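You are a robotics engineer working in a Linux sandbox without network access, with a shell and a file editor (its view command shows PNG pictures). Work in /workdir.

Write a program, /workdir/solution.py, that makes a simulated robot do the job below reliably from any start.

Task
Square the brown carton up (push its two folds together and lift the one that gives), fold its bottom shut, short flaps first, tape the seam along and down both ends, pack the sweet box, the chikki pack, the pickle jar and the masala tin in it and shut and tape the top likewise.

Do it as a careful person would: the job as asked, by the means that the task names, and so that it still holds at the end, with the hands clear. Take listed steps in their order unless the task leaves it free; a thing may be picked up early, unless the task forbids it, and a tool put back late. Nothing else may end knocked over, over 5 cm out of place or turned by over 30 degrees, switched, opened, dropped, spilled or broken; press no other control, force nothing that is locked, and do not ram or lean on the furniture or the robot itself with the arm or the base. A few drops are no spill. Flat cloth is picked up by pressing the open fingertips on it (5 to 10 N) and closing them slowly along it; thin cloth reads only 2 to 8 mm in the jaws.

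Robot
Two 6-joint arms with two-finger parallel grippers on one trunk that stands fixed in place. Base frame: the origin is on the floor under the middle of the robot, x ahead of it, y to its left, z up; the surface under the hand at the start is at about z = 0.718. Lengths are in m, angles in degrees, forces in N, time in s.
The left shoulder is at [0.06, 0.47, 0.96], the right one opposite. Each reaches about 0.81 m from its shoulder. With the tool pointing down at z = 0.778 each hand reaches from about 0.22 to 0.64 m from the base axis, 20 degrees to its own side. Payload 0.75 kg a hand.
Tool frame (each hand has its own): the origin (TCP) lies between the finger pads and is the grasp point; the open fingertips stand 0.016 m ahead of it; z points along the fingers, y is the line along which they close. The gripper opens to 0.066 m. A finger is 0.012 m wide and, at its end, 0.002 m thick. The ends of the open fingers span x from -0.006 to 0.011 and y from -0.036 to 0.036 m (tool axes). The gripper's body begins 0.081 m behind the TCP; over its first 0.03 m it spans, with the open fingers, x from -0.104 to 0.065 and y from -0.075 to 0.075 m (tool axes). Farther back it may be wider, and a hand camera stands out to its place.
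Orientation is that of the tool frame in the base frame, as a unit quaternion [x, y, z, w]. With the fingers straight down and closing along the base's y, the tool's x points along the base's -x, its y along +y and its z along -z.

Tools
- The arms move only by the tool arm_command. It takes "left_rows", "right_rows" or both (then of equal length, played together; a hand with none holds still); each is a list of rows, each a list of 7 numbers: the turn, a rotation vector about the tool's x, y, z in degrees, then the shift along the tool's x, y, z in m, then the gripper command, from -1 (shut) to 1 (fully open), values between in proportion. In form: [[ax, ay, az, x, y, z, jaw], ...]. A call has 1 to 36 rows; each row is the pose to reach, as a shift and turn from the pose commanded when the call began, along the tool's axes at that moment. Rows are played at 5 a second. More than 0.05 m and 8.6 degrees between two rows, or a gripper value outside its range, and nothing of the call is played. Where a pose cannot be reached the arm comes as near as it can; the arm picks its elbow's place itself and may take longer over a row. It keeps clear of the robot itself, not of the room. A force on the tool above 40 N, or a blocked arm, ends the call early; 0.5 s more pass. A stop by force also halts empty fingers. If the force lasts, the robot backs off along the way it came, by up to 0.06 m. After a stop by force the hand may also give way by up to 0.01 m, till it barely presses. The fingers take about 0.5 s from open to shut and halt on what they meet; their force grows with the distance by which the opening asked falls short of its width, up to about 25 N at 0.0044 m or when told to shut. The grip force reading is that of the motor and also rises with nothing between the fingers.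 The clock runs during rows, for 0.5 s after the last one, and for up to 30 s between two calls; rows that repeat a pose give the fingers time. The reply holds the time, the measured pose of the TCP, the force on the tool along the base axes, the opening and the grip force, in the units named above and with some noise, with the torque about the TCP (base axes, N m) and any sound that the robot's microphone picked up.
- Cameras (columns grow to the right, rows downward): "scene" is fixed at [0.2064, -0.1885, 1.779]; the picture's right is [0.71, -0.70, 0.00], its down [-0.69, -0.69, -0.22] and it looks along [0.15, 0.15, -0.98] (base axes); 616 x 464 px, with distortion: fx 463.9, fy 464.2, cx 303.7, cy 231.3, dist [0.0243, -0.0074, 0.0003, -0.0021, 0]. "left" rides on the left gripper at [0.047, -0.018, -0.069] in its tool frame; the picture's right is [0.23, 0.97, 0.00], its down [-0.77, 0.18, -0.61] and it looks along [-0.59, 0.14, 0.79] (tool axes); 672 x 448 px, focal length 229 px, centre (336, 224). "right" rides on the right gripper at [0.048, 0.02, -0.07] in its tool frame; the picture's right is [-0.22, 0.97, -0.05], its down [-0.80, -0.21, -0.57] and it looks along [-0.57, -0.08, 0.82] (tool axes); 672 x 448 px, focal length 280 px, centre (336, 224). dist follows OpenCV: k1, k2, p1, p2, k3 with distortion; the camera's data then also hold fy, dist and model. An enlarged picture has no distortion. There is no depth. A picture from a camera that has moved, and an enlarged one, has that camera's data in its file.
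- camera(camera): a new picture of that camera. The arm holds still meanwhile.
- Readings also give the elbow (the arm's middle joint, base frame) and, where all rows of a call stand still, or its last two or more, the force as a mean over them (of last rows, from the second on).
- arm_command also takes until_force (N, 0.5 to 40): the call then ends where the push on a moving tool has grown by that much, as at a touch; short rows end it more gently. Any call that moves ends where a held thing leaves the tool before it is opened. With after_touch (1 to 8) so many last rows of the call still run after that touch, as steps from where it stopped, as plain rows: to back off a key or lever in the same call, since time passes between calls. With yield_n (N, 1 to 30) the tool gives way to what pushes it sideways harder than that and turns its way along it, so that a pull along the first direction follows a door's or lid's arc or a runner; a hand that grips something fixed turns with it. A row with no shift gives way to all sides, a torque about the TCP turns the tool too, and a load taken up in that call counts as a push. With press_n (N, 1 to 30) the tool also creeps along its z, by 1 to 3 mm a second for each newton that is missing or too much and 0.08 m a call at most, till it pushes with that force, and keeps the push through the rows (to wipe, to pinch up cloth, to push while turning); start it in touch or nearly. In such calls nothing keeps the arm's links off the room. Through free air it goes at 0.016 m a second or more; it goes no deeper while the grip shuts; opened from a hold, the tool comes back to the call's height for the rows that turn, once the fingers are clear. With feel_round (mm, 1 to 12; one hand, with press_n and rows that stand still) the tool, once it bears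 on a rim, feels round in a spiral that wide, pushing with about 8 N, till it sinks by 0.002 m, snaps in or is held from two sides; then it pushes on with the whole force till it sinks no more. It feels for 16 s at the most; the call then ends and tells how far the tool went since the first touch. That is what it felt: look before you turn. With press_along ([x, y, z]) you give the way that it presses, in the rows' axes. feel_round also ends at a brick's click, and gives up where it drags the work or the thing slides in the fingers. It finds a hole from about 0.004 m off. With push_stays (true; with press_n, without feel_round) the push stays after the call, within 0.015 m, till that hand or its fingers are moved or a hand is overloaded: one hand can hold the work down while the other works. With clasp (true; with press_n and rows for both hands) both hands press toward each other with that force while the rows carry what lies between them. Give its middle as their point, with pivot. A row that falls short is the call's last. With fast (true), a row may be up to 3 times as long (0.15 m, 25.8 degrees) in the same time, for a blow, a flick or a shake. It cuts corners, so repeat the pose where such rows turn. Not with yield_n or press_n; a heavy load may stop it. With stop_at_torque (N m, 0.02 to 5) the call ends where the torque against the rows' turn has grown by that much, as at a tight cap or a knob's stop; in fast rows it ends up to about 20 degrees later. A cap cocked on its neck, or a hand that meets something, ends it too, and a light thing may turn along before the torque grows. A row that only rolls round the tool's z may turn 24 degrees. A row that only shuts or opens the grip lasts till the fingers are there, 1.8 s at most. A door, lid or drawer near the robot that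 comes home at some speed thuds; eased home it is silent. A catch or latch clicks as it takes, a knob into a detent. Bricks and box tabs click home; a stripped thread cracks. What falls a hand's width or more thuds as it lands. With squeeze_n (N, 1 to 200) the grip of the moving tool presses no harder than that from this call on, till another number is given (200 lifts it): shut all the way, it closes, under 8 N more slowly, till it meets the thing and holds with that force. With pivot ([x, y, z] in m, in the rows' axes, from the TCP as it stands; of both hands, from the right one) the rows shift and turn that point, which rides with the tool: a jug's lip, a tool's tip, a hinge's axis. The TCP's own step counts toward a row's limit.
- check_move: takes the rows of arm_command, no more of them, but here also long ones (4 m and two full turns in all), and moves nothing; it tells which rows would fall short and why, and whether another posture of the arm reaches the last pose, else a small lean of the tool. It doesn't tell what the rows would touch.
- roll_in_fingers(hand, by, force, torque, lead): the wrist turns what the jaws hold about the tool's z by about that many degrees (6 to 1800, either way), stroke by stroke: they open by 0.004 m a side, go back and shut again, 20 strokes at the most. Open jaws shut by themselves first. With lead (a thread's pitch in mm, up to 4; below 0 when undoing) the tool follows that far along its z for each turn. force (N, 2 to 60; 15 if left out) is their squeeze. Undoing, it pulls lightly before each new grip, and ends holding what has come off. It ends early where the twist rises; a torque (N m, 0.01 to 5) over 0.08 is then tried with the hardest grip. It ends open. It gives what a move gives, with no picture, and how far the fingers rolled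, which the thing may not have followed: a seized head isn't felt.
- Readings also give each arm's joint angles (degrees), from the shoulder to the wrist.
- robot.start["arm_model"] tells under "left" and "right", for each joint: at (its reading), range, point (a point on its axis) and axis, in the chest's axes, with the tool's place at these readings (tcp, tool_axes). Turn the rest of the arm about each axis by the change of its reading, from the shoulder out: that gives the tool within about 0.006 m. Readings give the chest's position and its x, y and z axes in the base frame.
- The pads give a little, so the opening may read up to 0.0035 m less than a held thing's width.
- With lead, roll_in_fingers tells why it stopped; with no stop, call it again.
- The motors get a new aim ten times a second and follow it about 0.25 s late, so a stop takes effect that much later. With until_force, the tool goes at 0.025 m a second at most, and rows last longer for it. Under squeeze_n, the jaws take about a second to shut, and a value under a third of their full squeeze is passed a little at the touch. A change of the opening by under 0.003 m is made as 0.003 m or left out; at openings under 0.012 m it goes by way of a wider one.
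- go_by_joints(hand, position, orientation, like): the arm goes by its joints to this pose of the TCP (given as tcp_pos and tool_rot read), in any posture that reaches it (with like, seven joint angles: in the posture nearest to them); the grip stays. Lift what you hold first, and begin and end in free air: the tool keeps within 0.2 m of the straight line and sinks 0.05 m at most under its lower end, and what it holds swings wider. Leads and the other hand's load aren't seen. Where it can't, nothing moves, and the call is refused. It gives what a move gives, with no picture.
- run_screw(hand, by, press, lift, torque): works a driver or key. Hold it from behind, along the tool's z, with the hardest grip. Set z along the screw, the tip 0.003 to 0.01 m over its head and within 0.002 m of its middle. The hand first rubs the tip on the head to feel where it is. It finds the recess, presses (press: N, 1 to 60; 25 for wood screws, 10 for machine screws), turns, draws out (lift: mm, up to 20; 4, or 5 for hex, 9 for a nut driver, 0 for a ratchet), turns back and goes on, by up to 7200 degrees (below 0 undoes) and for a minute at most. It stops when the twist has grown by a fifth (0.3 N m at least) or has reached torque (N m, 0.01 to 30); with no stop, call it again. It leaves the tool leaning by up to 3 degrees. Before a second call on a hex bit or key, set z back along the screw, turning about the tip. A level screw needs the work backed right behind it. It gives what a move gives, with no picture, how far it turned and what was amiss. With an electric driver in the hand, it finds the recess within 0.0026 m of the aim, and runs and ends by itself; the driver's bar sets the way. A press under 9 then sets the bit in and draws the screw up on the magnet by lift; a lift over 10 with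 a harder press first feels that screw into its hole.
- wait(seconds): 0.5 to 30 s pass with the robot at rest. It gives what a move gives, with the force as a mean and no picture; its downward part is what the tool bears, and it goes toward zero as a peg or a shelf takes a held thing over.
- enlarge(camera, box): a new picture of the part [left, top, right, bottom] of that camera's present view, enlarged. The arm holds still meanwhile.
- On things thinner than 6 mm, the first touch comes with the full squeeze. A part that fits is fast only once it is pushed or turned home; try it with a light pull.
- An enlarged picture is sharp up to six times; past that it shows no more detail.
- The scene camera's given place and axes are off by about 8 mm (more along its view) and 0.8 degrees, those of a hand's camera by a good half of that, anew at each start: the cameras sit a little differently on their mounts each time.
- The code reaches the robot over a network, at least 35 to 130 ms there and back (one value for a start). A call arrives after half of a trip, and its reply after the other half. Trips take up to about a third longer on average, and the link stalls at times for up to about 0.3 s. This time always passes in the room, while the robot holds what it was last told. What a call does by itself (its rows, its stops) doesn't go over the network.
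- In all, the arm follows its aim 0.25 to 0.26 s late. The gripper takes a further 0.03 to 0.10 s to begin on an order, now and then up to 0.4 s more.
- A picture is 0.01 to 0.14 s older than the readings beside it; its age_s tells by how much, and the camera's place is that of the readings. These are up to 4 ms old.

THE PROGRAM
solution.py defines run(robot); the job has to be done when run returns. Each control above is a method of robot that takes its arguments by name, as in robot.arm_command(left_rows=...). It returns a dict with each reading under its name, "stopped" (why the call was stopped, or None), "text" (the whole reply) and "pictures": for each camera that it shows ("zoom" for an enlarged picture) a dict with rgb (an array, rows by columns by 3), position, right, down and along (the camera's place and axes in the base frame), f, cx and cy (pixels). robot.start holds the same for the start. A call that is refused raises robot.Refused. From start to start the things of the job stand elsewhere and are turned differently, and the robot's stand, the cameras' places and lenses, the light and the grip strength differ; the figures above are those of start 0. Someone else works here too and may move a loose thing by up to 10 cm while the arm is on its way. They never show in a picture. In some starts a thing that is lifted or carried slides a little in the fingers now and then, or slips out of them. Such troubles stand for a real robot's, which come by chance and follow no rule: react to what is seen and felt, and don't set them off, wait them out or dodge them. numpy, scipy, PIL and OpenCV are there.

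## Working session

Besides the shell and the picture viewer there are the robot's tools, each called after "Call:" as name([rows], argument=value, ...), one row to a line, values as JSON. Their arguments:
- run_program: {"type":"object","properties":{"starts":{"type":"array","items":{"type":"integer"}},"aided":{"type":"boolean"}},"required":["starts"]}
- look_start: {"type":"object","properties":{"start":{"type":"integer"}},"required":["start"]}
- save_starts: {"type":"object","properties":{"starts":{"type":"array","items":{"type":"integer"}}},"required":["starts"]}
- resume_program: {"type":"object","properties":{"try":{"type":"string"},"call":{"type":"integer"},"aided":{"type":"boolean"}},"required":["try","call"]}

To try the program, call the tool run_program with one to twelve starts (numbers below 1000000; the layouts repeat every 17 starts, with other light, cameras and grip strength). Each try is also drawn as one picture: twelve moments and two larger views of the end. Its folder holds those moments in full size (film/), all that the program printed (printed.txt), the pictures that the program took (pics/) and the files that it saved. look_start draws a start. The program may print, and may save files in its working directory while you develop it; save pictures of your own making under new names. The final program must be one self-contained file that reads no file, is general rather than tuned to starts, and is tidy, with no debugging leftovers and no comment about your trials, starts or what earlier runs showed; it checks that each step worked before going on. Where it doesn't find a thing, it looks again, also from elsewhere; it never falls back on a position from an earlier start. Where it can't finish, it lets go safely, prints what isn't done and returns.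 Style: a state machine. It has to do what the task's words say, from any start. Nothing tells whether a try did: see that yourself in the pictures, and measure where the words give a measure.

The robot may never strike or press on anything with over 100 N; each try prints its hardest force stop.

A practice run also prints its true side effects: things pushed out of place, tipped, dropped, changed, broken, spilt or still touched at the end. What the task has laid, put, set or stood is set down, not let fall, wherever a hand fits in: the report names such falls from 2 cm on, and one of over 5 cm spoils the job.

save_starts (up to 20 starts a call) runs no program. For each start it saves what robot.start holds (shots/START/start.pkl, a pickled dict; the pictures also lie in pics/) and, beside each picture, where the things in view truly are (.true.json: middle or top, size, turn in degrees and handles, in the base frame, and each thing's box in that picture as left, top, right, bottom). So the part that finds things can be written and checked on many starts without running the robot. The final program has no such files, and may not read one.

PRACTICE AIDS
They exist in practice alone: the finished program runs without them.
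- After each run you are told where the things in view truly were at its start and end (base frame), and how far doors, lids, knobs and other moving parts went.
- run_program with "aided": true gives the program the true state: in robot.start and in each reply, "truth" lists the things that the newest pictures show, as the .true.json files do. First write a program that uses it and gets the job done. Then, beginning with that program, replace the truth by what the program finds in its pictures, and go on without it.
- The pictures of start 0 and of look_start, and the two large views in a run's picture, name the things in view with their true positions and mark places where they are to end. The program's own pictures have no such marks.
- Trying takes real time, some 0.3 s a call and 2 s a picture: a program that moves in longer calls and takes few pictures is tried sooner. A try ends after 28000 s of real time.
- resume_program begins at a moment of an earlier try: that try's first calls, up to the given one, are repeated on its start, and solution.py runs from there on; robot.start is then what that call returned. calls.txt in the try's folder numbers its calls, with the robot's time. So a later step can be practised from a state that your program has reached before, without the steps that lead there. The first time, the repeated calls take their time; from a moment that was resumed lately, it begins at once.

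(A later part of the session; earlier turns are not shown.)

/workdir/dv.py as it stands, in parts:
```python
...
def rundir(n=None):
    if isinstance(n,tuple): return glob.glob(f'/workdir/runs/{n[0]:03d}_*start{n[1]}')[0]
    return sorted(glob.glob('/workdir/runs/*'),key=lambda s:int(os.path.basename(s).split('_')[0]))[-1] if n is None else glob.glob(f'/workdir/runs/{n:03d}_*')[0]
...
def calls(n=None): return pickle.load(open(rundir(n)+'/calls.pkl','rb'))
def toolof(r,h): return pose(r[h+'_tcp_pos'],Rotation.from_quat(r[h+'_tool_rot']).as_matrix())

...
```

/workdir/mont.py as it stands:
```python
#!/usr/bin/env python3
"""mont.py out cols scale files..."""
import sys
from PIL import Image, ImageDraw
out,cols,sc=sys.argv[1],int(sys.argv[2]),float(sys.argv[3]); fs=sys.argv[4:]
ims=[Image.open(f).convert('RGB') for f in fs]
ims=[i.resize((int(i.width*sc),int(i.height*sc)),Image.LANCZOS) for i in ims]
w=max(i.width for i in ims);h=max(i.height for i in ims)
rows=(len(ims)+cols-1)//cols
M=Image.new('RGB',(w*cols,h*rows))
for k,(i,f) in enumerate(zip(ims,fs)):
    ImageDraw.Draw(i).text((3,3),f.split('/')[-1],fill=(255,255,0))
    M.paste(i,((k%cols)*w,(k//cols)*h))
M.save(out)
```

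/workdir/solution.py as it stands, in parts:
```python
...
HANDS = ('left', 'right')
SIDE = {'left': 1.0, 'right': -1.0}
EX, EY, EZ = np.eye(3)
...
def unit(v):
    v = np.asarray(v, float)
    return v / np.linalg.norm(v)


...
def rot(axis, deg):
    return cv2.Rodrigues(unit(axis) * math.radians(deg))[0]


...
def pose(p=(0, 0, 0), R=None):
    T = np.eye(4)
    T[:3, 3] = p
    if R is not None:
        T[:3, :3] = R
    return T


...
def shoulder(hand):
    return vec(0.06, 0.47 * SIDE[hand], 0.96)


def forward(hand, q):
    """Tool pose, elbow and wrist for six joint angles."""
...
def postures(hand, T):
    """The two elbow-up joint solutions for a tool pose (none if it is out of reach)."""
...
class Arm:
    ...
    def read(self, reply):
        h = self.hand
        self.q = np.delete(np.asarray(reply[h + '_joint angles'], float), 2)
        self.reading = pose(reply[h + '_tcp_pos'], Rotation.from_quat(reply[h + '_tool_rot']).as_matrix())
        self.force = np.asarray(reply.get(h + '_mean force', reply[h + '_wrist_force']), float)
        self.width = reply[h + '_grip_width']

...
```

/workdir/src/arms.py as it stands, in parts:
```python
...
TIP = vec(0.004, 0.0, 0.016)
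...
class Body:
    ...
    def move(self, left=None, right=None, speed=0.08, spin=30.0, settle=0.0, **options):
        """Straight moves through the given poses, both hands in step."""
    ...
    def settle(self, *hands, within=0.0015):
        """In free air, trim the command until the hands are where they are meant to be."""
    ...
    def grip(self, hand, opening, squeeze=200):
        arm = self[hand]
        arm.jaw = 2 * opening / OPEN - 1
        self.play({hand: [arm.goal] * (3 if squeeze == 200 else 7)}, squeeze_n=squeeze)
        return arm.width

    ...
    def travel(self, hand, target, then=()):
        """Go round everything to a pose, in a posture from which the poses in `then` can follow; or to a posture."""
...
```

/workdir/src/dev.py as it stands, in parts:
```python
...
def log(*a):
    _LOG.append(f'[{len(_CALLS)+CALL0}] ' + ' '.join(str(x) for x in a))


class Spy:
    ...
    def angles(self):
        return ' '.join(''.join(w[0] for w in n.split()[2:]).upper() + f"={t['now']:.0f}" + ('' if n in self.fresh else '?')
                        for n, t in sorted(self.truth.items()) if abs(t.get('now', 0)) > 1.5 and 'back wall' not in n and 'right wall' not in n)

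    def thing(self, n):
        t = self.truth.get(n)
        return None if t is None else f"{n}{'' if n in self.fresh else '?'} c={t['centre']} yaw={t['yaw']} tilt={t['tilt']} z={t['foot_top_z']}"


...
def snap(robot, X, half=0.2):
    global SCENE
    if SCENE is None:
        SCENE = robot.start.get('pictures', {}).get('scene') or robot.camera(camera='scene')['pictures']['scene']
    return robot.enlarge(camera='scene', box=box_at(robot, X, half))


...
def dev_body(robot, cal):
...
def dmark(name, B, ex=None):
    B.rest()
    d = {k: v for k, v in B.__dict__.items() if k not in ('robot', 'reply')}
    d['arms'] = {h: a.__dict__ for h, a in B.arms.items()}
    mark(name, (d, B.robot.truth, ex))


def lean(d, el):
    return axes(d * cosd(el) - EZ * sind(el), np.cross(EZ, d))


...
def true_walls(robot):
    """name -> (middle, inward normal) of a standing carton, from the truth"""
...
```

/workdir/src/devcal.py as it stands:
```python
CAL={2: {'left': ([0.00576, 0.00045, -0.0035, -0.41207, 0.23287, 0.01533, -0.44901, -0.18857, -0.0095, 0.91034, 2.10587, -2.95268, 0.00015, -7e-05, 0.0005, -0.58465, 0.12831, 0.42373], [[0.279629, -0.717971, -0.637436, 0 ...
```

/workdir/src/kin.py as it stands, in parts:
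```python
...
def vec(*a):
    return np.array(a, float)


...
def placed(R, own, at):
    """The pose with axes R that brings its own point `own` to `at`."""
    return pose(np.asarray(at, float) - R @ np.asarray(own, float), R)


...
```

```bash
cd /workdir && cat src/dev.py exp/e19.py mk.py show.sh tr.py; cat dv.py
```

```text
import pickle, traceback, time
np.set_printoptions(precision=4, suppress=True, linewidth=200)
_LOG = []
_CALLS = []


def log(*a):
    _LOG.append(f'[{len(_CALLS)+CALL0}] ' + ' '.join(str(x) for x in a))


class Spy:
    def __init__(self, robot):
        self._r = robot
        self.start = robot.start
        self.Refused = robot.Refused
        self.truth = {t['name']: t for t in robot.start.get('truth', [])}

    def __getattr__(self, name):
        f = getattr(self._r, name)

        def g(**kw):
            try:
                r = f(**kw)
            except self.Refused as e:
                _CALLS.append((name, kw, {'refused': str(e)}))
                log('REFUSED', name, e)
                raise
            rec = {k: v for k, v in r.items() if k != 'pictures'}
            rec['pictures'] = {c: {k: v for k, v in p.items() if k != 'rgb'} for c, p in r.get('pictures', {}).items()}
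            _CALLS.append((name, kw, rec))
            self.fresh = set()
            for line in r['text'].split('\n'):
                if name in ('arm_command', 'wait', 'go_by_joints') and not line.startswith(('time_s', 'left_', 'right_', 'chest', 'left joints allow', 'right joints allow', 'pictures')):
                    log('TEXT', line)
            for t in r.get('truth', []):
                self.truth[t['name']] = t
                self.fresh.add(t['name'])
            return r
        return g

    def angles(self):
        return ' '.join(''.join(w[0] for w in n.split()[2:]).upper() + f"={t['now']:.0f}" + ('' if n in self.fresh else '?')
                        for n, t in sorted(self.truth.items()) if abs(t.get('now', 0)) > 1.5 and 'back wall' not in n and 'right wall' not in n)

    def thing(self, n):
        t = self.truth.get(n)
        return None if t is None else f"{n}{'' if n in self.fresh else '?'} c={t['centre']} yaw={t['yaw']} tilt={t['tilt']} z={t['foot_top_z']}"


def rep(A, h, tag=''):
    T, C = A.tool(h), A.cmd[h]
    log(tag, h[0].upper(), 'p', T[:3, 3].round(3), 'err', ((T[:3, 3] - C[:3, 3]) * 1000).round(1), rotvec(T[:3, :3] @ C[:3, :3].T).round(1),
        'F', A.force(h), 'w', A.width(h), A.last[h + '_grasp_force'])


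_MARKS = {}


def mark(name, state):
    _MARKS[name] = (len(_CALLS) + CALL0, pickle.dumps(state))
    log('MARK', name)


def run(robot):
    spy = Spy(robot)
    try:
        main(spy)
    except Exception:
        log(traceback.format_exc())
        print(traceback.format_exc()[-150:])
    finally:
        open('log.txt', 'w').write('\n'.join(_LOG) + '\n')
        pickle.dump(_CALLS, open('calls.pkl', 'wb'))
        pickle.dump(_MARKS, open('marks.pkl', 'wb'))


def box_at(robot, X, half):
    p = SCENE; d = np.asarray(X) - p['position']; z = d @ p['along']
    u = p['cx'] + p['f'] * (d @ p['right']) / z; v = p['cy'] + p['f'] * (d @ p['down']) / z; h = half * p['f'] / z; w = h * 616 / 464
    u = min(max(u, w), 616 - w); v = min(max(v, h), 464 - h)
    return [int(u - w), int(v - h), int(u + w), int(v + h)]


SCENE = None


def snap(robot, X, half=0.2):
    global SCENE
    if SCENE is None:
        SCENE = robot.start.get('pictures', {}).get('scene') or robot.camera(camera='scene')['pictures']['scene']
    return robot.enlarge(camera='scene', box=box_at(robot, X, half))


def rp(B, h, tag=''):
    a = B[h]; T, C = a.tool, a.aim
    log(tag, h[0].upper(), 'tip', (apply(T, TIP) - EZ * B.table).round(3), 'err', ((T[:3, 3] - C[:3, 3]) * 1000).round(1),
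        rotvec(T[:3, :3] @ C[:3, :3].T).round(1), 'F', a.force.round(0), 'w', a.width, 'q', a.q.round(0).astype(int))


def truth_boxes(robot, B, extra=None):
    for n, t in {**(extra or {}), **robot.truth}.items():
        if 'foot_top_z' in t and n != 'brown carton':
            B.things[n] = (pose(t['centre'], rot(EZ, t['yaw'])), np.array(t['size']) / 2)


def dev_body(robot, cal):
    if STATE is not None:
        B, tr, ex = pickle.loads(STATE)
        B2 = Body.__new__(Body); B2.__dict__.update(B); B2.robot = robot
        for h in HANDS:
            a = Arm.__new__(Arm); a.__dict__.update(B2.arms[h]); B2.arms[h] = a
        robot.truth = {**tr, **robot.truth}; robot.fresh = set()
        return B2, ex
    B = Body(robot)
    for h in HANDS:
        B[h].calibrate(np.array(cal[h][0])); B[h].mount = np.array(cal[h][1])
    B.table = cal['carton'][3]
    truth_boxes(robot, B, cal['truth'])
    return B, None


def dmark(name, B, ex=None):
    B.rest()
    d = {k: v for k, v in B.__dict__.items() if k not in ('robot', 'reply')}
    d['arms'] = {h: a.__dict__ for h, a in B.arms.items()}
    mark(name, (d, B.robot.truth, ex))


def lean(d, el):
    return axes(d * cosd(el) - EZ * sind(el), np.cross(EZ, d))


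def lw(robot):
    return max((robot.truth[n]['now'] for n in ('brown carton left wall', 'brown carton right wall') if n in robot.fresh), default=-1)


CO = vec(-0.001, 0, 0.016)


def true_walls(robot):
    """name -> (middle, inward normal) of a standing carton, from the truth"""
    tr = robot.truth
    P = {k: np.array(tr[n]['centre']) for k, n in dict(F='brown carton', B='brown carton back wall', L='brown carton left wall', R='brown carton right wall').items()}
    c = sum(P.values()) / 4
    out = {}
    for k, along in (('F', P['R'] - P['L']), ('B', P['R'] - P['L']), ('L', P['B'] - P['F']), ('R', P['B'] - P['F'])):
        n = unit(np.cross(EZ, along)); n *= np.sign(n @ (c - P[k]))
        out[k] = (P[k] + EZ * (LONG_RIM if k in 'FB' else SHORT_RIM), n)
    return c, out


def hand_parts(width, cam=(0.05, 0.0, -0.069)):
    P = {}
    for s, nm in ((1, '+'), (-1, '-')):
        tip = block((-0.0011, 0.0093), (0, 0.002), (0.016,)); mid = block((-0.0165, 0.0204), (0.004, 0.0224), (-0.034,)); root = block((-0.028, 0.028), (0.007, 0.0265), (-0.057, -0.075))
        P['tip' + nm] = (np.vstack([tip, mid]) + (0, width / 2, 0)) * (1, s, 1)
        P['root' + nm] = (np.vstack([root, mid]) + (0, width / 2, 0)) * (1, s, 1)
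    P['rail'] = block((-0.038, 0.032), (-0.075, 0.075), (-0.078, -0.105))
    P['d405'] = block((-0.055, -0.115), (-0.022, 0.022), (-0.095, -0.14))
    P['cube'] = block((-0.006, 0.019), (-0.014, 0.014), (-0.003, -0.024)) + cam
    P['body'] = block((-0.025, 0.025), (-0.03, 0.03), (-0.105, -0.23))
    return P


def hull_dist(A, B):
    D = (A[:, None] - B).reshape(-1, 3)
    w = optimize.nnls(np.vstack([D.T, np.full(len(D), 10.0)]), vec(0, 0, 0, 10.0))[0]
    return np.linalg.norm(w @ D / w.sum())


def near(A, B, limit=0.012):
    out = []
    for a, pa in A.items():
        for b, pb in B.items():
            if np.maximum(pa.min(0) - pb.max(0), pb.min(0) - pa.max(0)).max() < limit and (d := hull_dist(pa, pb)) < limit:
                out.append(f'{a}/{b}:{d*1000:.0f}')
    return ' '.join(out)


def at(T, parts):
    return {k: apply(T, p) for k, p in parts.items()}


def box_parts(up=(0, 0, 0, 0), down=(0, 0, 0, 0)):
    """in the rim frame; order left, far, right, near"""
    names = [p + s for p in ('w', 'f', 'leg') for s in 'LFRN']
    return {n: p - EZ * LONG_RIM for n, p in zip(names, carton_parts(90, up, down))}
#parts kin vis arms dev devcal
def main(robot):
    cal=CAL[2]; B,ex=dev_body(robot,cal)
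    def st(t): log(t,robot.angles(),robot.thing('brown carton')[12:-16],[((B[h].tool-B[h].aim)[:3,3]*1000).round().tolist() for h in HANDS])
    c,W=true_walls(robot)
    x=rot(EZ,-88)@EX
    def P(s,X,z,el):
        n=x*s
        return placed(lean(n,el),vec(0.0093,0,0.016),c-n*0.112+EZ*0.0518+n*X/1000+EZ*z/1000)
    steps=[(-12,105,-17),(22,89,-17),(42,76,-17),(55,55,-10),(55,35,5),(52,15,18),(48,-2,28),(42,-5,50),(42,30,50),(42,60,50),(42,-5,50),(37,-14,54),(32,-24,57),(26,-32,60),(22,-40,62),(40,0,52),(40,30,45)]
    for h,s in (('left',1),('right',-1)):
        B.grip(h,0.066); B.travel(h,P(s,*steps[0]),[P(s,*a) for a in steps]); B.settle(h)
    for a in steps[1:]:
        B.move(left=P(1,*a),right=P(-1,*a),speed=0.03,spin=20); st(a)
        if a[1]==-32: snap(robot,c)
    B.move(left=P(1,0,110,40),right=P(-1,0,110,40)); snap(robot,c); robot.camera(camera='left')
    dmark('short',B,c)
#!/usr/bin/env python3
"""mk.py exp.py [run mark] : build solution.py from parts"""
import sys,pickle,glob,re
exp=open(sys.argv[1]).read()
m=re.match(r'#parts (.*)',exp)
parts=m.group(1).split() if m else ['kin','arms0','dev']
src=''.join(open(f'src/{p}.py').read() for p in parts)
call0,state=0,None
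if len(sys.argv)>2:
    d=glob.glob(f'runs/{int(sys.argv[2]):03d}_*')[0]
    call0,state=pickle.load(open(d+'/marks.pkl','rb'))[sys.argv[3]]
    print('resume',d,'call',call0)
src+=f'\nCALL0={call0}\nSTATE={state!r}\n'+exp
open('solution.py','w').write(src)
compile(src,'solution.py','exec')
#!/bin/bash
# show.sh cols scale [skip]: log + montage of the last run
cd /workdir; d=$(ls -d runs/* | sort -t/ -k2 -n | tail -1); echo $d; date +%T; cat $d/log.txt | grep -v -e '^  ' | cut -c1-200
rm -f tmp/a.png; f=$(ls $d/pics/*.png 2>/dev/null | sort -t/ -k4 -n | grep -v -e /000_ -e "${NOSCENE:-_scene}" | tail -n +${3:-1}); [ -n "$f" ] && ./mont.py tmp/a.png ${1:-4} ${2:-0.6} $f
true
#!/usr/bin/env python3
"""tr.py run first last : truth per call"""
from dv import *
n=int(sys.argv[1]) if sys.argv[1]!='-' else None
C=calls(n)
for i,(nm,kw,r) in list(enumerate(C))[int(sys.argv[2]):int(sys.argv[3])]:
    T={t['name']:t for t in r.get('truth',[])}
    c=T.get('brown carton')
    print(i,nm,[k[0] for k in kw if 'rows' in k],r.get('time_s'),r.get('left_tcp_pos'),r.get('right_tcp_pos'),' '.join(''.join(w[0] for w in k.split()[2:]).upper()+f"={t['now']:.0f}" for k,t in sorted(T.items()) if 'now' in t and abs(t['now'])>1),c and (c['centre'],c['yaw'],c['tilt']))
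import sys,json,glob,pickle,os
sys.path.insert(0,'/workdir/src')
from kin import *
exec(open('/workdir/src/vis.py').read())
from PIL import Image
np.set_printoptions(precision=4,suppress=True,linewidth=200)
def rundir(n=None):
    if isinstance(n,tuple): return glob.glob(f'/workdir/runs/{n[0]:03d}_*start{n[1]}')[0]
    return sorted(glob.glob('/workdir/runs/*'),key=lambda s:int(os.path.basename(s).split('_')[0]))[-1] if n is None else glob.glob(f'/workdir/runs/{n:03d}_*')[0]
def loadpic(f):
    f=f.rsplit('.',1)[0]
    p={k:(np.array(v) if isinstance(v,list) else v) for k,v in json.load(open(f+'.json')).items()}
    p['rgb']=np.array(Image.open(f+'.png').convert('RGB')); return p
def campose(p):
    R=np.column_stack([p['right'],p['down'],p['along']]);U,_,V=np.linalg.svd(R)
    return pose(p['position'],U@V)
def proj(p,X,C=None):
    c=apply(inv(campose(p) if C is None else C),X); x=c[...,0]/c[...,2]; y=c[...,1]/c[...,2]
    if 'dist' in p:
        k1,k2,p1,p2,k3=p['dist']; r=x*x+y*y; g=1+k1*r+k2*r*r+k3*r**3
        x,y=x*g+2*p1*x*y+p2*(r+2*x*x),y*g+p1*(r+2*y*y)+2*p2*x*y
    return np.stack([p['cx']+p['f']*x,p['cy']+p.get('fy',p['f'])*y],-1)
def back(p,uv,z):
    C=campose(p); d=C[:3,:3]@vec((uv[0]-p['cx'])/p['f'],(uv[1]-p['cy'])/p['f'],1)
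    return C[:3,3]+d*(z-C[2,3])/d[2]
def ortho(p,o,ex,ey,xr,yr,res=0.0005,grid=0.01,gamma=1.0):
    xs=np.arange(xr[0],xr[1],res); ys=np.arange(yr[1],yr[0],-res)
    X=o+xs[None,:,None]*ex+ys[:,None,None]*ey
    uv=proj(p,X).astype(np.float32)
    im=cv2.remap(p['rgb'],uv[...,0],uv[...,1],cv2.INTER_CUBIC)
    im=(255*(im/255.)**gamma).astype(np.uint8)
    if grid:
        ov=im.copy()
        for k in range(int(np.ceil(xr[0]/grid)),int(xr[1]/grid)+1):
            c=int(round((k*grid-xr[0])/res)); cv2.line(ov,(c,0),(c,im.shape[0]),(255,255,0) if k%5==0 else (0,255,255),1)
        for k in range(int(np.ceil(yr[0]/grid)),int(yr[1]/grid)+1):
            c=int(round((yr[1]-k*grid)/res)); cv2.line(ov,(0,c),(im.shape[1],c),(255,255,0) if k%5==0 else (0,255,255),1)
        im=cv2.addWeighted(im,0.75,ov,0.25,0)
        for k in range(int(np.ceil(xr[0]/grid)),int(xr[1]/grid)+1):
            if k%5==0: cv2.putText(im,f'{k*grid*1000:.0f}',(int((k*grid-xr[0])/res)+2,12),0,0.4,(255,255,0))
        for k in range(int(np.ceil(yr[0]/grid)),int(yr[1]/grid)+1):
            if k%5==0: cv2.putText(im,f'{k*grid*1000:.0f}',(2,int((yr[1]-k*grid)/res)-2),0,0.4,(255,255,0))
    return im
def save(ims,f='/workdir/tmp/a.png',cols=None):
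    if isinstance(ims,np.ndarray): ims=[ims]
    cols=cols or len(ims); w=max(i.shape[1] for i in ims); h=max(i.shape[0] for i in ims)
    M=np.zeros((h*((len(ims)+cols-1)//cols),w*cols,3),np.uint8)
    for k,i in enumerate(ims): M[k//cols*h:k//cols*h+i.shape[0],k%cols*w:k%cols*w+i.shape[1]]=i if i.ndim==3 else i[...,None]
    Image.fromarray(M).save(f)
def pics(n=None,kind=''):
    return sorted(glob.glob(rundir(n)+f'/pics/*{kind}.png'),key=lambda s:int(os.path.basename(s).split('_')[0]))
def calls(n=None): return pickle.load(open(rundir(n)+'/calls.pkl','rb'))
def toolof(r,h): return pose(r[h+'_tcp_pos'],Rotation.from_quat(r[h+'_tool_rot']).as_matrix())

def overlay(view,parts,edges=None,col=(0,255,0)):
    im=np.clip(view.rgb,0,255).astype(np.uint8).copy()
    for p in outline(view,parts,2)[2]: im[int(round(p[1])),int(round(p[0]))]=col
    if edges is not None:
        for p in edges[2]:
            cv2.circle(im,(int(round(p[0])),int(round(p[1]))),1,(255,0,255),-1)
    return im
def alltruth(s):
    T={}
    for c in ['scene','left','right']:
        for t in json.load(open(f'/workdir/shots/{s}/pics/000_{c}.true.json'))['things']: T[t['name']]=t
    return T
```

```bash
cd /workdir && cat src/vis.py; cat dry.py; ./show.sh 4 0.6; ls runs/035*/ runs/035*/film
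```

```text
# ---------------------------------------------------------------- shapes

LONG, WIDE, BOARD, FLAP = 0.22, 0.15, 0.0037, 0.0755
LONG_RIM, SHORT_RIM = 0.0557, 0.0518


def block(xs, ys, zs):
    return np.array([(x, y, z) for x in xs for y in ys for z in zs], float)


def drum(radius, zs, centre=(0.0, 0.0), n=28):
    a = np.arange(n) * 2 * math.pi / n
    ring = np.c_[np.cos(a), np.sin(a)] * radius + centre
    return np.vstack([np.c_[ring, np.full(n, z)] for z in zs])


def carton_parts(opening=90.0, top=(0, 0, 0, 0), bottom=(0, 0, 0, 0)):
    """The four walls, four top flaps and four bottom flaps, as corner sets.

    The frame is that of the squared carton: origin in its middle, x along the seam, z to the top.
    The order is +y, +x, -y, -x; the +y wall stays put as the opening angle changes."""
    rise = vec(cosd(opening), -sind(opening), 0) * WIDE
    a, b = vec(-LONG / 2, WIDE / 2, 0), vec(LONG / 2, WIDE / 2, 0)
    folds = [a, b, b + rise, a + rise, a]
    walls, tops, bottoms = [], [], []
    for i in range(4):
        along = unit(folds[i + 1] - folds[i])
        T = pose((folds[i] + folds[i + 1]) / 2, np.column_stack([along, (-along[1], along[0], 0), EZ]))
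        half, rim = ((LONG / 2, LONG_RIM), (WIDE / 2, SHORT_RIM))[i % 2]
        walls.append(apply(T, block((-half, half), (0, BOARD), (-rim, rim))))
        leaf = block((0.003 - half, half - 0.003), (-BOARD / 2, BOARD / 2), (0, FLAP))
        for out, angle, up in ((tops, top[i], 1), (bottoms, bottom[i], -1)):
            out.append(apply(T, (leaf @ rot(EX, angle).T + (0, BOARD / 2, rim)) * (1, 1, up)))
    return walls + tops + bottoms


def lying(x, y, yaw, table):
    """The carton's frame when its +y wall lies on the table with its middle at x, y."""
    return pose((x, y, table + BOARD + WIDE / 2), rot(EZ, yaw) @ rot(EX, -90))


# ---------------------------------------------------------------- pictures

class View:
    """A picture with its camera."""

    def __init__(self, picture):
        self.rgb = np.asarray(picture['rgb']).astype(np.float32)
        self.focal = vec(picture['f'], picture.get('fy', picture['f']))
        self.centre = vec(picture['cx'], picture['cy']) - 0.5
        self.dist = picture.get('dist')
        u, _, vt = np.linalg.svd(np.column_stack([picture[k] for k in ('right', 'down', 'along')]))
        self.given = pose(picture['position'], u @ vt)
        self.pose = self.given
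        self.white = np.zeros(2)
        self.hidden = np.zeros(self.rgb.shape[:2], np.uint8)
        logs = np.log(cv2.GaussianBlur(self.rgb, (0, 0), 0.8) + 4.0)
        self.tint = logs[..., :2] - logs[..., 1:]

    def project(self, pts, camera=None):
        c = apply(inv(self.pose if camera is None else camera), pts)
        xy = c[..., :2] / np.maximum(c[..., 2:], 0.004)
        if self.dist is not None:
            k1, k2, p1, p2, k3 = self.dist
            x, y = xy[..., 0], xy[..., 1]
            r = np.minimum(x * x + y * y, 2.0)
            g = 1 + r * (k1 + r * (k2 + r * k3))
            xy = np.stack([x * g + 2 * p1 * x * y + p2 * (r + 2 * x * x),
                           y * g + p1 * (r + 2 * y * y) + 2 * p2 * x * y], -1)
        return xy * self.focal + self.centre

    def rays(self, px):
        xy = (np.asarray(px, float).reshape(-1, 2) - self.centre) / self.focal
        if self.dist is not None:
            xy = cv2.undistortPoints(xy[:, None], np.eye(3), np.asarray(self.dist, float))[:, 0]
        return np.c_[xy, np.ones(len(xy))] @ self.pose[:3, :3].T

    def on_level(self, px, z):
        d, o = self.rays(px), self.pose[:3, 3]
        return o + d * ((z - o[2]) / d[:, 2:])


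def sample(image, px, outside=0.0):
    px = np.clip(px, -3e4, 3e4).astype(np.float32)
    return cv2.remap(image, px[..., 0], px[..., 1], cv2.INTER_LINEAR, borderMode=cv2.BORDER_CONSTANT, borderValue=outside)


def outline(view, parts, spacing=5.0):
    """Points on the outline of convex parts: the two corners they lie between, how far along, pixel and normal."""
    h, w = view.hidden.shape
    back = inv(view.pose)
    hulls, found, first = [], [], 0
    for k, part in enumerate(parts):
        depth = apply(back, part)[:, 2]
        px = view.project(part)
        ring = cv2.convexHull(px.astype(np.float32), returnPoints=False)[:, 0]
        side = px[np.roll(ring, -1)] - px[ring]
        length = np.linalg.norm(side, axis=1) + 1e-9
        normal = np.c_[side[:, 1], -side[:, 0]] / length[:, None]
        hulls.append((normal, (normal * px[ring]).sum(1)))
        for i, j, n, size in zip(ring, np.roll(ring, -1), normal, length):
            count = min(int(size / spacing + 0.6), 150)
            if count and min(depth[i], depth[j]) > 0.004:
                s = (np.arange(count) + 0.5) / count
                t = s * depth[i] / (s * depth[i] + (1 - s) * depth[j])
                found.append(np.c_[np.full((count, 3), (k, first + i, first + j)), t, np.tile(n, (count, 1))])
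        first += len(part)
    if not found:
        return np.zeros((0, 2), int), np.zeros((0, 1)), np.zeros((0, 2)), np.zeros((0, 2))
    found = np.vstack(found)
    ends, t, normal = found[:, 1:3].astype(int), found[:, 3:4], found[:, 4:]
    corners = np.vstack(parts)
    px = view.project(corners[ends[:, 0]] * (1 - t) + corners[ends[:, 1]] * t)
    keep = (px > 3).all(1) & (px < (w - 4, h - 4)).all(1)
    for k, (n, c) in enumerate(hulls):
        for out in (0.3, 4.0):
            keep &= (found[:, 0] == k) | (((px + out * normal) @ n.T - c).max(1) > 0)
    return ends[keep], t[keep], px[keep], normal[keep]


def find_edges(view, member, px, normal, reach):
    """Along each normal, the place where the thing's colour ends, and whether there is one."""
    band = 4
    steps = np.arange(-reach - band - 1, reach + band + 2)
    line = px[:, None] + steps[None, :, None] * normal[:, None]
    total = np.cumsum(sample(member, line), 1)
    at = np.arange(band + 1, len(steps) - band - 1)
    drop = (total[:, at - 1] - total[:, at - 1 - band] - total[:, at + band] + total[:, at]) / band
    blocked = ndimage.maximum_filter1d(sample(view.hidden, line, 1), 2 * band + 1, axis=1)[:, at] > 0
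    drop[blocked] = 0
    best = np.argmax(drop * (1 - 0.3 * (steps[at] / reach) ** 2), 1)
    rows = np.arange(len(px))
    fine = steps[at][best][:, None] + np.arange(-3.5, 3.6, 0.5)
    colour = sample(view.rgb, px[:, None] + fine[..., None] * normal[:, None])
    change = np.linalg.norm(colour[:, 2:] - colour[:, :-2], axis=2)
    change = np.maximum(change - 0.6 * change.max(1, keepdims=True), 0) + 1e-6
    offset = (fine[:, 1:-1] * change).sum(1) / change.sum(1)
    return px + offset[:, None] * normal, drop[rows, best] > 0.35, ~blocked[:, reach]


def fit_outline(model, start, spread, sights, reaches=(24, 12, 6, 4)):
    """Fit a shape's parameters to its outline in some pictures.

    model(p) gives the convex parts and each picture's camera pose; sights pairs views with colour maps.
    Returns the parameters, the share of the visible outline that fits, and the edges that were found."""
    start, spread = np.asarray(start, float), np.asarray(spread, float)
    x = np.zeros(len(start))
    for reach in reaches:
        parts, cameras = model(start + x * spread)
        edges, seen = [], 0
        for (view, member), camera in zip(sights, cameras):
            view.pose = camera
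            ends, t, px, normal = outline(view, parts)
            if len(px):
                px, good, open_to_view = find_edges(view, member, px, normal, reach)
                seen += (good | open_to_view).sum()
                ends, t, px, normal = ends[good], t[good], px[good], normal[good]
            edges.append((ends, t, px, normal))
        if sum(len(e[1]) for e in edges) < 8:
            return start, 0.0, edges

        def misses(x):
            parts, cameras = model(start + x * spread)
            c = np.vstack(parts)
            return np.concatenate([((view.project(c[ends[:, 0]] * (1 - t) + c[ends[:, 1]] * t, camera) - px) * normal).sum(1)
                                   for (view, _), camera, (ends, t, px, normal) in zip(sights, cameras, edges)])

        x, miss = solve(misses, x, max(0.8, reach / 5))
    return start + x * spread, float((np.abs(miss) < 2.0).sum() / max(seen, 1)), edges


def solve(misses, x, scale, rounds=3):
    """Robust least squares of misses(x) / scale, with a unit prior on x."""
    for _ in range(rounds):
        r = misses(x)
        J = np.column_stack([(misses(x + 1e-3 * e) - r) / 1e-3 for e in np.eye(len(x))])
        step = np.zeros(len(x))
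        for soft in (4, 2, 1, 1):
            weight = 0.25 / (scale ** 2 + ((r + J @ step) / soft) ** 2)
            step = np.linalg.solve(J.T @ (J * weight[:, None]) + np.eye(len(x)), -J.T @ (weight * r) - x)
        x = x + step
    return x, misses(x)


def ramp(x, lo, hi):
    return np.clip((x - lo) / (hi - lo), 0, 1).astype(np.float32)


def card_map(view):
    a, b = np.moveaxis(view.tint - view.white, 2, 0)
    return ramp(a + b, 0.2, 0.45) * ramp(b, 0.05, 0.15) * ramp(a, 0.04, 0.12)
#!/usr/bin/env python3
"""offline access to the current solution.py's definitions, with a Body that moves nothing"""
import pickle
exec(open('/workdir/solution.py').read())
class _Fake:
    Refused=Exception
    start=pickle.load(open('/workdir/shots/2/start.pkl','rb'))
def body():
    B=Body(_Fake()); B.table=0.718
    return B
def reach(hand,T):
    return round(float(np.linalg.norm(T[:3,3]-T[:3,2]*0.2-shoulder(hand))),3)
def why(hand,poses):
    for T in poses: print(reach(hand,T),[q.round(0).astype(int).tolist() for q in postures(hand,T)])
if __file__.endswith('dry.py'):
    import sys
    def _play(self,paths,**o):
        for h,p in paths.items():
            a=self[h]; a.goal=a.q=p[-1]; a.reading=forward(h,p[-1])[0]; a.width=(a.jaw+1)/2*OPEN; a.sure=True
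            s=min(slack(q) for q in p); e=min(q[2] for q in p); pl=min(box_gap(a.balls(q),PLATFORM) for q in p)
            if s<8 or e<32 or pl<0.01: print('  tight',h,'slack',round(s),'elbow',round(e),'platform',round(pl,3),'after',_LOG[-1][:40] if _LOG else '')
    Body.play=_play; Body.rest=lambda s,t=0:None
    _pf=Body.posture_for
    def pf(self,hand,poses):
        r=_pf(self,hand,poses)
        if r is None: print('UNREACHABLE',hand); why(hand,poses)
        self[hand].sure=True
        return r
    Body.posture_for=pf
    _Fake.camera=lambda s,**k:_Fake.start; _Fake.enlarge=lambda s,**k:_Fake.start
    spy=Spy(_Fake()); spy.truth={} if STATE else spy.truth; spy.fresh=set()
    try: main(spy); print('dry ok')
    except Exception: print(traceback.format_exc()[-700:]); print(_LOG[-2:])
    if len(sys.argv)>1: print('\n'.join(_LOG))
runs/035_start2
10:32:30
[102] (22, 89, -17) LW=82 RBF=3  c=[0.313, -0.032, 0.843] yaw=-88.0 tilt=90  [[-0.0, 1.0, -1.0], [1.0, -2.0, 2.0]]
[103] (42, 76, -17) LBF=16 LW=82 RBF=16  c=[0.314, -0.032, 0.843] yaw=-88.0 tilt=90  [[-1.0, 0.0, 10.0], [4.0, -4.0, 11.0]]
[104] (55, 55, -10) FBF=-2 LBF=30 LW=82 RBF=26  c=[0.314, -0.032, 0.843] yaw=-88.0 tilt=90  [[-2.0, -2.0, 18.0], [6.0, -3.0, 23.0]]
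[105] (55, 35, 5) BBF=-2 FBF=-3 LBF=33 LW=82 RBF=30  c=[0.313, -0.032, 0.843] yaw=-88.0 tilt=90  [[-2.0, -4.0, 29.0], [6.0, 2.0, 35.0]]
[106] (52, 15, 18) BBF=-3 FBF=-3 LBF=36 LW=82 RBF=36  c=[0.313, -0.032, 0.843] yaw=-88.0 tilt=90  [[-3.0, -10.0, 42.0], [6.0, 10.0, 46.0]]
[107] (48, -2, 28) BBF=-4 BTF=-2 FBF=-4 LBF=40 LW=82 RBF=41  c=[0.31, -0.032, 0.843] yaw=-88.0 tilt=90  [[-6.0, -17.0, 53.0], [4.0, 18.0, 55.0]]
[108] (42, -5, 50) BBF=-4 BTF=-2? FBF=-4 FTF=5 LBF=42 LW=82 RBF=43  c=[0.307, -0.034, 0.842] yaw=-89.0 tilt=90  [[-8.0, -21.0, 49.0], [1.0, 22.0, 52.0]]
[109] (42, 30, 50) BTF=-2? FTF=5 LBF=31 LW=83 RBF=31  c=[0.307, -0.034, 0.842] yaw=-89.0 tilt=90  [[-7.0, -9.0, 23.0], [-2.0, 11.0, 27.0]]
[110] (42, 60, 50) FTF=5? LBF=22 LW=83 RBF=21  c=[0.308, -0.034, 0.843] yaw=-89.0 tilt=90  [[-4.0, -1.0, 0.0], [-2.0, 1.0, 2.0]]
[111] TEXT stops so far: 1, the hardest at 40 N
[111] TEXT stopped in row 11 (right hand): the force on the tool passed its limit at 40 N (the readings are from after the stop); the commanded pose is now the measured one
[111] Traceback (most recent call last):
<run_path>.Trouble: a move was stopped: stopped in row 11 (right hand): the force on the tool passed its limit at 40 N (the readings are from after the stop); the commanded pose is now the measured on

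runs/035_start2/:
calls.pkl
calls.txt
film
film.png
log.txt
marks.pkl
printed.txt
solution.py

runs/035_start2/film:
00_189s.png
01_189s.png
02_202s.png
03_202s.png
04_202s.png
05_202s.png
06_213s.png
07_213s.png
08_213s.png
09_213s.png
10_220s.png
11_220s.png
```

View /workdir/start0/pics/000_scene.png

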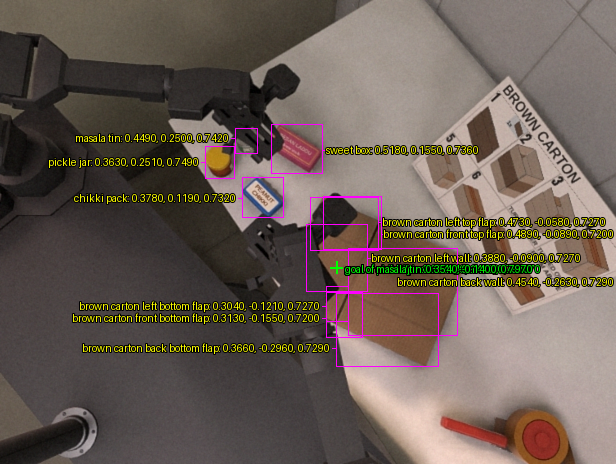

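View /workdir/runs/035_start2/film.png

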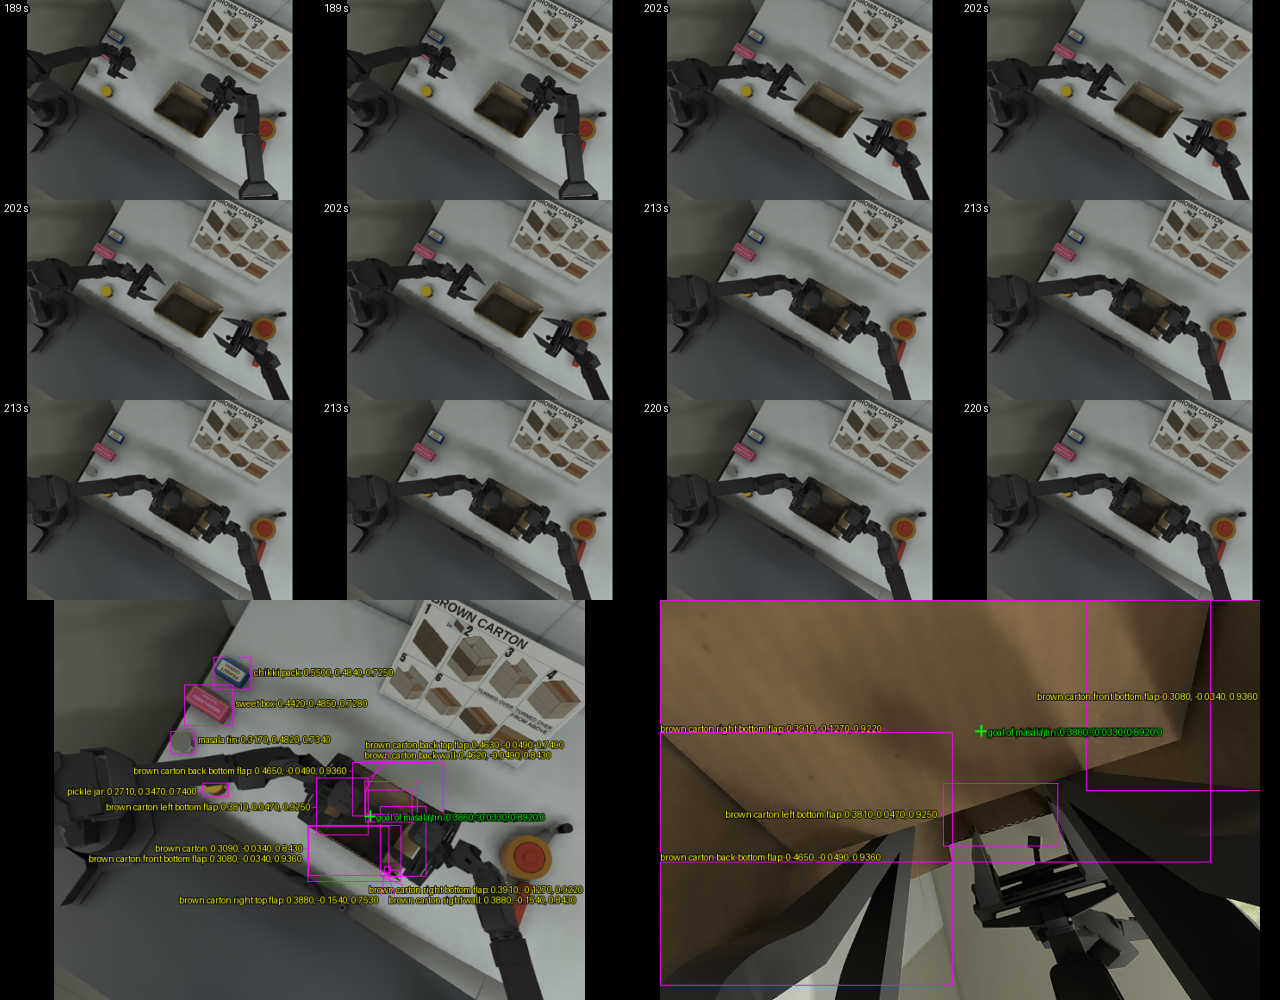

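```bash
cd /workdir && cat > tmp/t.py <<'E'
import sys; sys.path.insert(0,'/workdir')
from dv import *
C=calls(35)
for i,(nm,kw,r) in enumerate(C):
    T={t['name']:t for t in r.get('truth',[])}
    print(i+97,nm,r.get('time_s'),r.get('left_wrist_force'),r.get('right_wrist_force'),r.get('left_ft_torque'),' '.join(''.join(w[0] for w in k.split()[2:]).upper()+f"={t['now']:.0f}" for k,t in sorted(T.items()) if 'now' in t and abs(t['now'])>1))
print([t for t in C[-1][2]['truth'] if 'now' in t][:3])
E
python3 tmp/t.py
```

```text
97 arm_command 191.3 [10.5, -3.5, -7.6] [1.0, 1.7, -6.3] [0.02, -0.13, 0.08] BBF=-1 BW=98 LW=82 RW=82
98 arm_command 195.5 [-9.0, 5.5, 5.9] [0.9, 1.2, -7.3] [0.31, 0.08, 0.05] BBF=-1 BW=98 LW=82 RW=82
99 arm_command 196.8 [-8.2, 4.3, 5.5] [-0.4, 0.4, -7.7] [0.32, 0.03, 0.05] BBF=-1 BW=98 LW=82 RW=82
100 arm_command 201.9 [-8.8, 5.8, 5.0] [2.7, 1.8, 4.5] [0.3, 0.03, 0.05] BBF=-1 BW=98 LW=82 RW=82
101 arm_command 202.8 [-8.4, 5.2, 6.2] [-0.5, 2.2, 4.8] [0.28, 0.04, 0.02] BBF=-1 BW=98 LW=82 RW=82
102 arm_command 204.8 [-7.6, 7.8, 5.5] [-11.0, -4.6, 6.7] [-0.16, 0.0, -0.25] BBF=-1 BW=98 LW=82 RBF=3 RW=82
103 arm_command 206.2 [-10.3, 8.1, 11.5] [-6.9, -5.7, 12.2] [-0.11, 0.35, -0.22] BBF=-1 BTF=1 BW=98 LBF=16 LW=82 RBF=16 RW=82
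104 arm_command 207.5 [-5.3, 2.4, 6.2] [-0.5, -1.1, 7.2] [-0.23, 0.56, 0.03] BBF=-1 BW=98 FBF=-2 LBF=30 LW=82 RBF=26 RW=82
105 arm_command 208.9 [-4.4, -0.7, 10.0] [2.8, 4.8, 16.6] [-0.24, 0.73, 0.14] BBF=-2 BW=98 FBF=-3 LBF=33 LW=82 RBF=30 RW=82
106 arm_command 210.3 [-3.8, -4.0, 13.8] [-1.2, 8.8, 20.0] [-0.27, 0.7, -0.04] BBF=-3 BW=98 FBF=-3 LBF=36 LW=82 RBF=36 RW=82
107 arm_command 211.5 [-5.3, -8.1, 18.2] [1.8, 16.3, 24.9] [-0.33, 0.34, 0.25] BBF=-4 BTF=-2 BW=98 FBF=-4 LBF=40 LW=82 RBF=41 RW=82
108 arm_command 213.3 [-14.1, -1.1, 22.9] [0.3, 14.3, 20.9] [-0.2, -0.19, -0.2] BBF=-4 BW=98 FBF=-4 FTF=5 LBF=42 LW=82 RBF=43 RW=82
109 arm_command 215.1 [-3.7, -3.5, 4.1] [-1.6, 6.6, 7.4] [-0.2, -0.45, -0.01] BBF=-2 BW=97 FBF=-2 FTF=5 LBF=31 LW=83 RBF=31 RW=83
110 arm_command 216.6 [-1.1, -1.2, -6.2] [0.0, 1.9, -5.5] [-0.08, -0.26, 0.1] BBF=-2 BTF=-1 BW=97 FBF=-2 LBF=22 LW=83 RBF=21 RW=83
111 arm_command 219.6 [-3.1, 0.0, -0.4] [-4.4, -2.9, -2.3] [-0.02, -0.3, 0.22] BBF=-4 BTF=-1 BW=97 FBF=-2 LBF=37 LW=83 RBF=44 RW=83
[{'name': 'brown carton left bottom flap', 'centre': [0.381, 0.047, 0.925], 'handles': [[0.403, 0.027, 0.949]], 'moves': 'turns', 'axis': [0.99, -0.1, 0.0], 'pivot': [0.383, 0.07, 0.894], 'now': 36.9, 'shut_open': [90.0, 0.0]}, {'name': 'brown carton right bottom flap', 'centre': [0.391, -0.127, 0.922], 'handles': [[0.369, -0.105, 0.944]], 'moves': 'turns', 'axis': [-0.99, 0.1, 0.0], 'pivot': [0.388, -0.154, 0.894], 'now': 43.5, 'shut_open': [90.0, 0.0]}, {'name': 'brown carton back bottom flap', 'centre': [0.465, -0.049, 0.936], 'handles': [[0.467, -0.085, 0.966]], 'moves': 'turns', 'axis': [0.02, -1.0, 0.0], 'pivot': [0.462, -0.049, 0.898], 'now': -3.5, 'shut_open': [90.0, 0.0]}]
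```

```bash
cd /workdir && cat > tmp/t.py <<'E'
import sys; sys.path.insert(0,'/workdir')
from dv import *
def jac(h,q):
    T,elbow,wrist=forward(h,q); top,side=shoulder(h),SIDE[h]
    out=rot(EZ,-side*q[0])@EX; fore=unit(wrist-elbow); pitch=np.cross(EZ,out)
    ax=(-side*EZ,pitch,pitch,-side*fore,rot(fore,-side*q[3])@pitch,-side*T[:3,2]); pt=(top,top,elbow,wrist,wrist,wrist)
    J=np.array([np.r_[np.cross(a,T[:3,3]-p),a] for a,p in zip(ax,pt)])
    G=np.array([[a@np.cross(v,-EZ) for v in (elbow-top,wrist-elbow,T[:3,2],T[:3,0])] for a in ax])
    return J,G
rows=[]
for run,src,mk in ((35,25,'stood'),(34,25,'stood'),(33,25,'stood'),(18,9,'flat'),(25,19,'tube'),(28,19,'tube')):
    try:
        c0,st=pickle.load(open(rundir(src)+'/marks.pkl','rb'))[mk]
        if f'CALL0={c0}\n' not in open(rundir(run)+'/solution.py').read(): print('skip',run); continue
    except Exception as e: print(run,e); continue
    B=pickle.loads(st)[0]; cmd={h:B['arms'][h]['command'] for h in HANDS}
    for nm,kw,r in calls(run):
        if 'refused' in r: continue
        for h in HANDS:
            if nm=='go_by_joints' and kw['hand']==h: cmd[h]=pose(kw['position'],Rotation.from_quat(kw['orientation']).as_matrix()); continue
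            if h+'_rows' in kw:
                w=np.array(kw[h+'_rows'][-1]); cmd[h]=cmd[h]@pose(w[3:6],cv2.Rodrigues(np.radians(w[:3]))[0])
                if r['stopped']: cmd[h]=toolof(r,h); continue
                q=np.delete(r[h+'_joint angles'],2); P=postures(h,cmd[h]); M=postures(h,toolof(r,h))
                if not P or not M or abs(q[4])<15: continue
                qc=min(P,key=lambda s:abs(s-q).sum()); qm=min(M,key=lambda s:abs(s-q).sum())
                J,G=jac(h,q); tau=J@np.r_[r[h+'_wrist_force'],r[h+'_ft_torque']]
                rows.append((qm-qc,tau,G))
print(len(rows))
for j in range(6):
    y=np.array([r[0][j] for r in rows]); cols={0:[],1:[0,1,2],2:[1,2],3:[2,3],4:[2,3],5:[3]}[j]
    A=np.array([[r[1][j],*r[2][j][cols],1] for r in rows]); w=np.ones(len(y))
    for _ in range(8):
        x=np.linalg.lstsq(A*w[:,None],y*w,rcond=None)[0]; e=y-A@x; w=1/np.sqrt(1+(e/(2*np.median(abs(e))))**2)
    print(j,'k',round(57.3/x[0],1),x.round(3),'mad',np.median(abs(e)).round(3),'tau range',A[:,0].min().round(2),A[:,0].max().round(2))
E
python3 tmp/t.py
```

```text
skip 18
170
0 k 324.4 [ 0.177 -0.06 ] mad 0.257 tau range -2.65 7.54
1 k 174.0 [ 0.329  2.579  1.199 -0.469  0.563] mad 0.415 tau range -14.45 5.47
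2 k 404.1 [ 0.142 -0.36   0.254  0.359] mad 0.164 tau range -9.52 6.26
3 k 67.3 [ 0.851 -1.048 -0.255 -0.07 ] mad 0.304 tau range -1.45 5.26
4 k 3758.4 [ 0.015 -0.243 -0.086  0.011] mad 0.254 tau range -5.33 5.3
5 k 20.9 [ 2.741  0.061 -0.079] mad 0.241 tau range -0.36 1.5
```

```bash
cd /workdir && cat >> tmp/t.py <<'E'
for j in range(6):
    big=sorted(rows,key=lambda r:-abs(r[0][j]))[:7]
    print(j,' '.join(f'{r[0][j]:.1f}/{r[1][j]:.2f}' for r in big))
for r in rows[:26]: print(r[0].round(1),r[1].round(1))
E
python3 tmp/t.py | tail -n +9
```

```text
0 1.8/7.06 1.8/7.54 1.6/6.40 1.4/4.72 1.4/3.84 1.3/4.39 1.1/4.04
1 -3.9/-14.45 -3.6/-12.26 -3.5/-12.91 3.3/0.27 3.3/-1.28 -3.3/-12.59 -3.1/-11.74
2 1.7/6.00 1.5/2.13 1.3/3.23 1.2/2.11 1.2/5.85 1.2/5.48 1.1/4.50
3 6.1/5.26 5.0/4.70 5.0/5.07 4.4/4.23 4.0/4.18 3.9/3.59 3.0/2.45
4 1.6/3.36 1.5/2.95 1.4/3.37 1.4/2.82 1.3/2.26 1.3/2.51 1.1/1.79
5 3.6/1.35 3.5/1.29 3.2/1.50 3.2/0.85 3.1/1.11 3.1/1.26 -2.3/-0.26
[ 0.1  1.9  0.  -0.5 -0.1  0.4] [-0.8  1.4 -2.7  0.4 -2.1  0. ]
[-0.2  0.   0.7 -0.6 -0.5  0.4] [ 1.6 -2.9  0.8 -1.   1.8  0.1]
[ 0.   3.   0.1 -0.2  0.3 -0. ] [ 0.2  4.1  2.4 -0.5  0.   0. ]
[ 0.3  0.1 -0.2 -0.2 -0.6  0.2] [-0.3 -1.5 -1.3  0.8 -0.   0.1]
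[ 0.3  0.2 -0.  -0.1 -0.5 -0. ] [ 0.7 -1.8 -0.9  0.3  0.3  0. ]
[-0.2 -0.   0.9 -0.2 -0.  -0.1] [ 0.9 -3.   0.5 -0.8  2.2  0.1]
[-0.3  0.3  0.2 -0.3  0.5 -0.2] [ 2.1 -3.5  0.6 -1.2  2.8 -0.1]
[ 0.  -0.9  0.8  0.3  0.5  1. ] [ 2.1 -5.9 -0.6 -0.6  3.4  0.4]
[-0.6 -0.6  0.2  0.4  0.8 -1.1] [ 0.5 -6.2 -1.7 -0.   3.3 -0.3]
[0.2 0.4 0.4 0.7 1.1 1.5] [ 1.6 -3.  -0.4  0.1  1.8  0.6]
[-0.5  0.1 -0.   0.9  0.7 -1.1] [-0.3 -3.7 -2.   0.8  1.6 -0.3]
[ 0.4  0.  -0.2  1.2  1.3  2.1] [ 2.  -4.8 -2.2  1.   2.3  0.7]
[ 0.  -0.9 -0.7  2.2  1.3  1.5] [ 0.4 -7.4 -5.5  3.   2.5  0.4]
[ 0.9 -1.  -0.2  2.2  1.4  1.4] [ 3.  -7.  -4.4  1.7  2.8  0.7]
[ 0.7 -1.4 -0.6  3.9  1.4  3.1] [ 3.1 -8.7 -6.1  3.6  3.4  1.1]
[ 1.4 -1.7 -0.7  3.   1.5  0.3] [ 4.7 -9.8 -7.1  2.5  2.9  0.4]
[ 1.3 -2.  -0.6  6.1  1.6  3.2] [  4.4 -10.9  -9.5   5.3   3.4   1.5]
[ 1.8 -3.5 -0.7  2.5 -1.  -2.3] [  7.1 -12.9  -6.8   2.3   1.3  -0.3]
[ 1.1 -1.7 -1.1  5.   0.   3.6] [ 4.  -9.3 -8.7  4.7  0.3  1.4]
[ 1.1  0.4  0.2  0.8 -0.7 -1.6] [ 2.8 -2.7 -2.   0.7 -0.1 -0.3]
[ 0.7 -0.1 -0.   2.1 -0.6  1.6] [ 2.1 -3.4 -3.1  2.  -0.2  0.6]
[ 0.3  2.   1.2  0.1 -0.5 -0.7] [ 0.8  3.1  2.1 -0.4  0.2 -0.1]
[ 0.1  1.8  0.9  0.5 -0.5 -0.4] [ 0.4  2.4  1.4 -0.3 -0.3  0.1]
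[ 0.1  1.9  0.  -0.5 -0.1  0.4] [-0.8  1.4 -2.7  0.4 -2.1  0. ]
[-0.2  0.1  0.4 -0.3 -0.4 -0.1] [ 0.6 -2.5 -0.3 -0.2  1.1  0.1]
[ 0.   3.   0.2 -0.1  0.3 -0.1] [-0.   4.   2.4 -0.6  0.1 -0. ]
```

```bash
cd /workdir && sed -i 's/^STIFFNESS = .*/STIFFNESS = vec(220, 160, 400, 55, 120, 23)/' src/arms.py
cat > exp/e20.py <<'E'
#parts kin vis arms dev devcal
def main(robot):
    cal=CAL[2]; B,ex=dev_body(robot,cal)
    def st(t): log(t,robot.angles(),robot.thing('brown carton')[12:-16],[((B[h].tool-B[h].aim)[:3,3]*1000).round().astype(int).tolist() for h in HANDS])
    c,W=true_walls(robot)
    x=rot(EZ,-88)@EX
    def P(s,X,z,el,*_):
        n=x*s
        return placed(lean(n,el),vec(0.0093,0,0.016),c-n*0.112+EZ*0.0518+n*X/1000+EZ*z/1000)
    steps=[(-12,105,-17,0),(22,89,-17,0),(42,76,-17,4),(58,58,-17,4),(68,40,-10,4),(72,24,3,4),(66,12,12,4),(55,2,20,5),(45,-2,30,5),(45,25,30,2),(35,70,30,0),(45,40,20,3),(48,15,20,5),(45,-2,30,5),(42,-10,38,6),(37,-18,46,7),(30,-24,55,8),(24,-28,62,8),(40,0,45,2),(40,30,35,0),(30,70,30,0)]
    for h,s in (('left',1),('right',-1)):
        B.grip(h,0.066); B.travel(h,P(s,*steps[0]),[P(s,*a) for a in steps]); B.settle(h)
    for a in steps[1:]:
        for h in HANDS: B[h].push=(-EZ*a[3],TIP)
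        B.move(left=P(1,*a),right=P(-1,*a),speed=0.03,spin=20); st(a)
        if a[1]==-28: snap(robot,c)
        if a is steps[8]: dmark('held',B,c)
    B.move(left=P(1,0,110,40),right=P(-1,0,110,40)); snap(robot,c)
    dmark('short',B,c)
E
./mk.py exp/e20.py 25 stood && python3 dry.py
```

```text
resume runs/025_start2 call 96
dry ok
```

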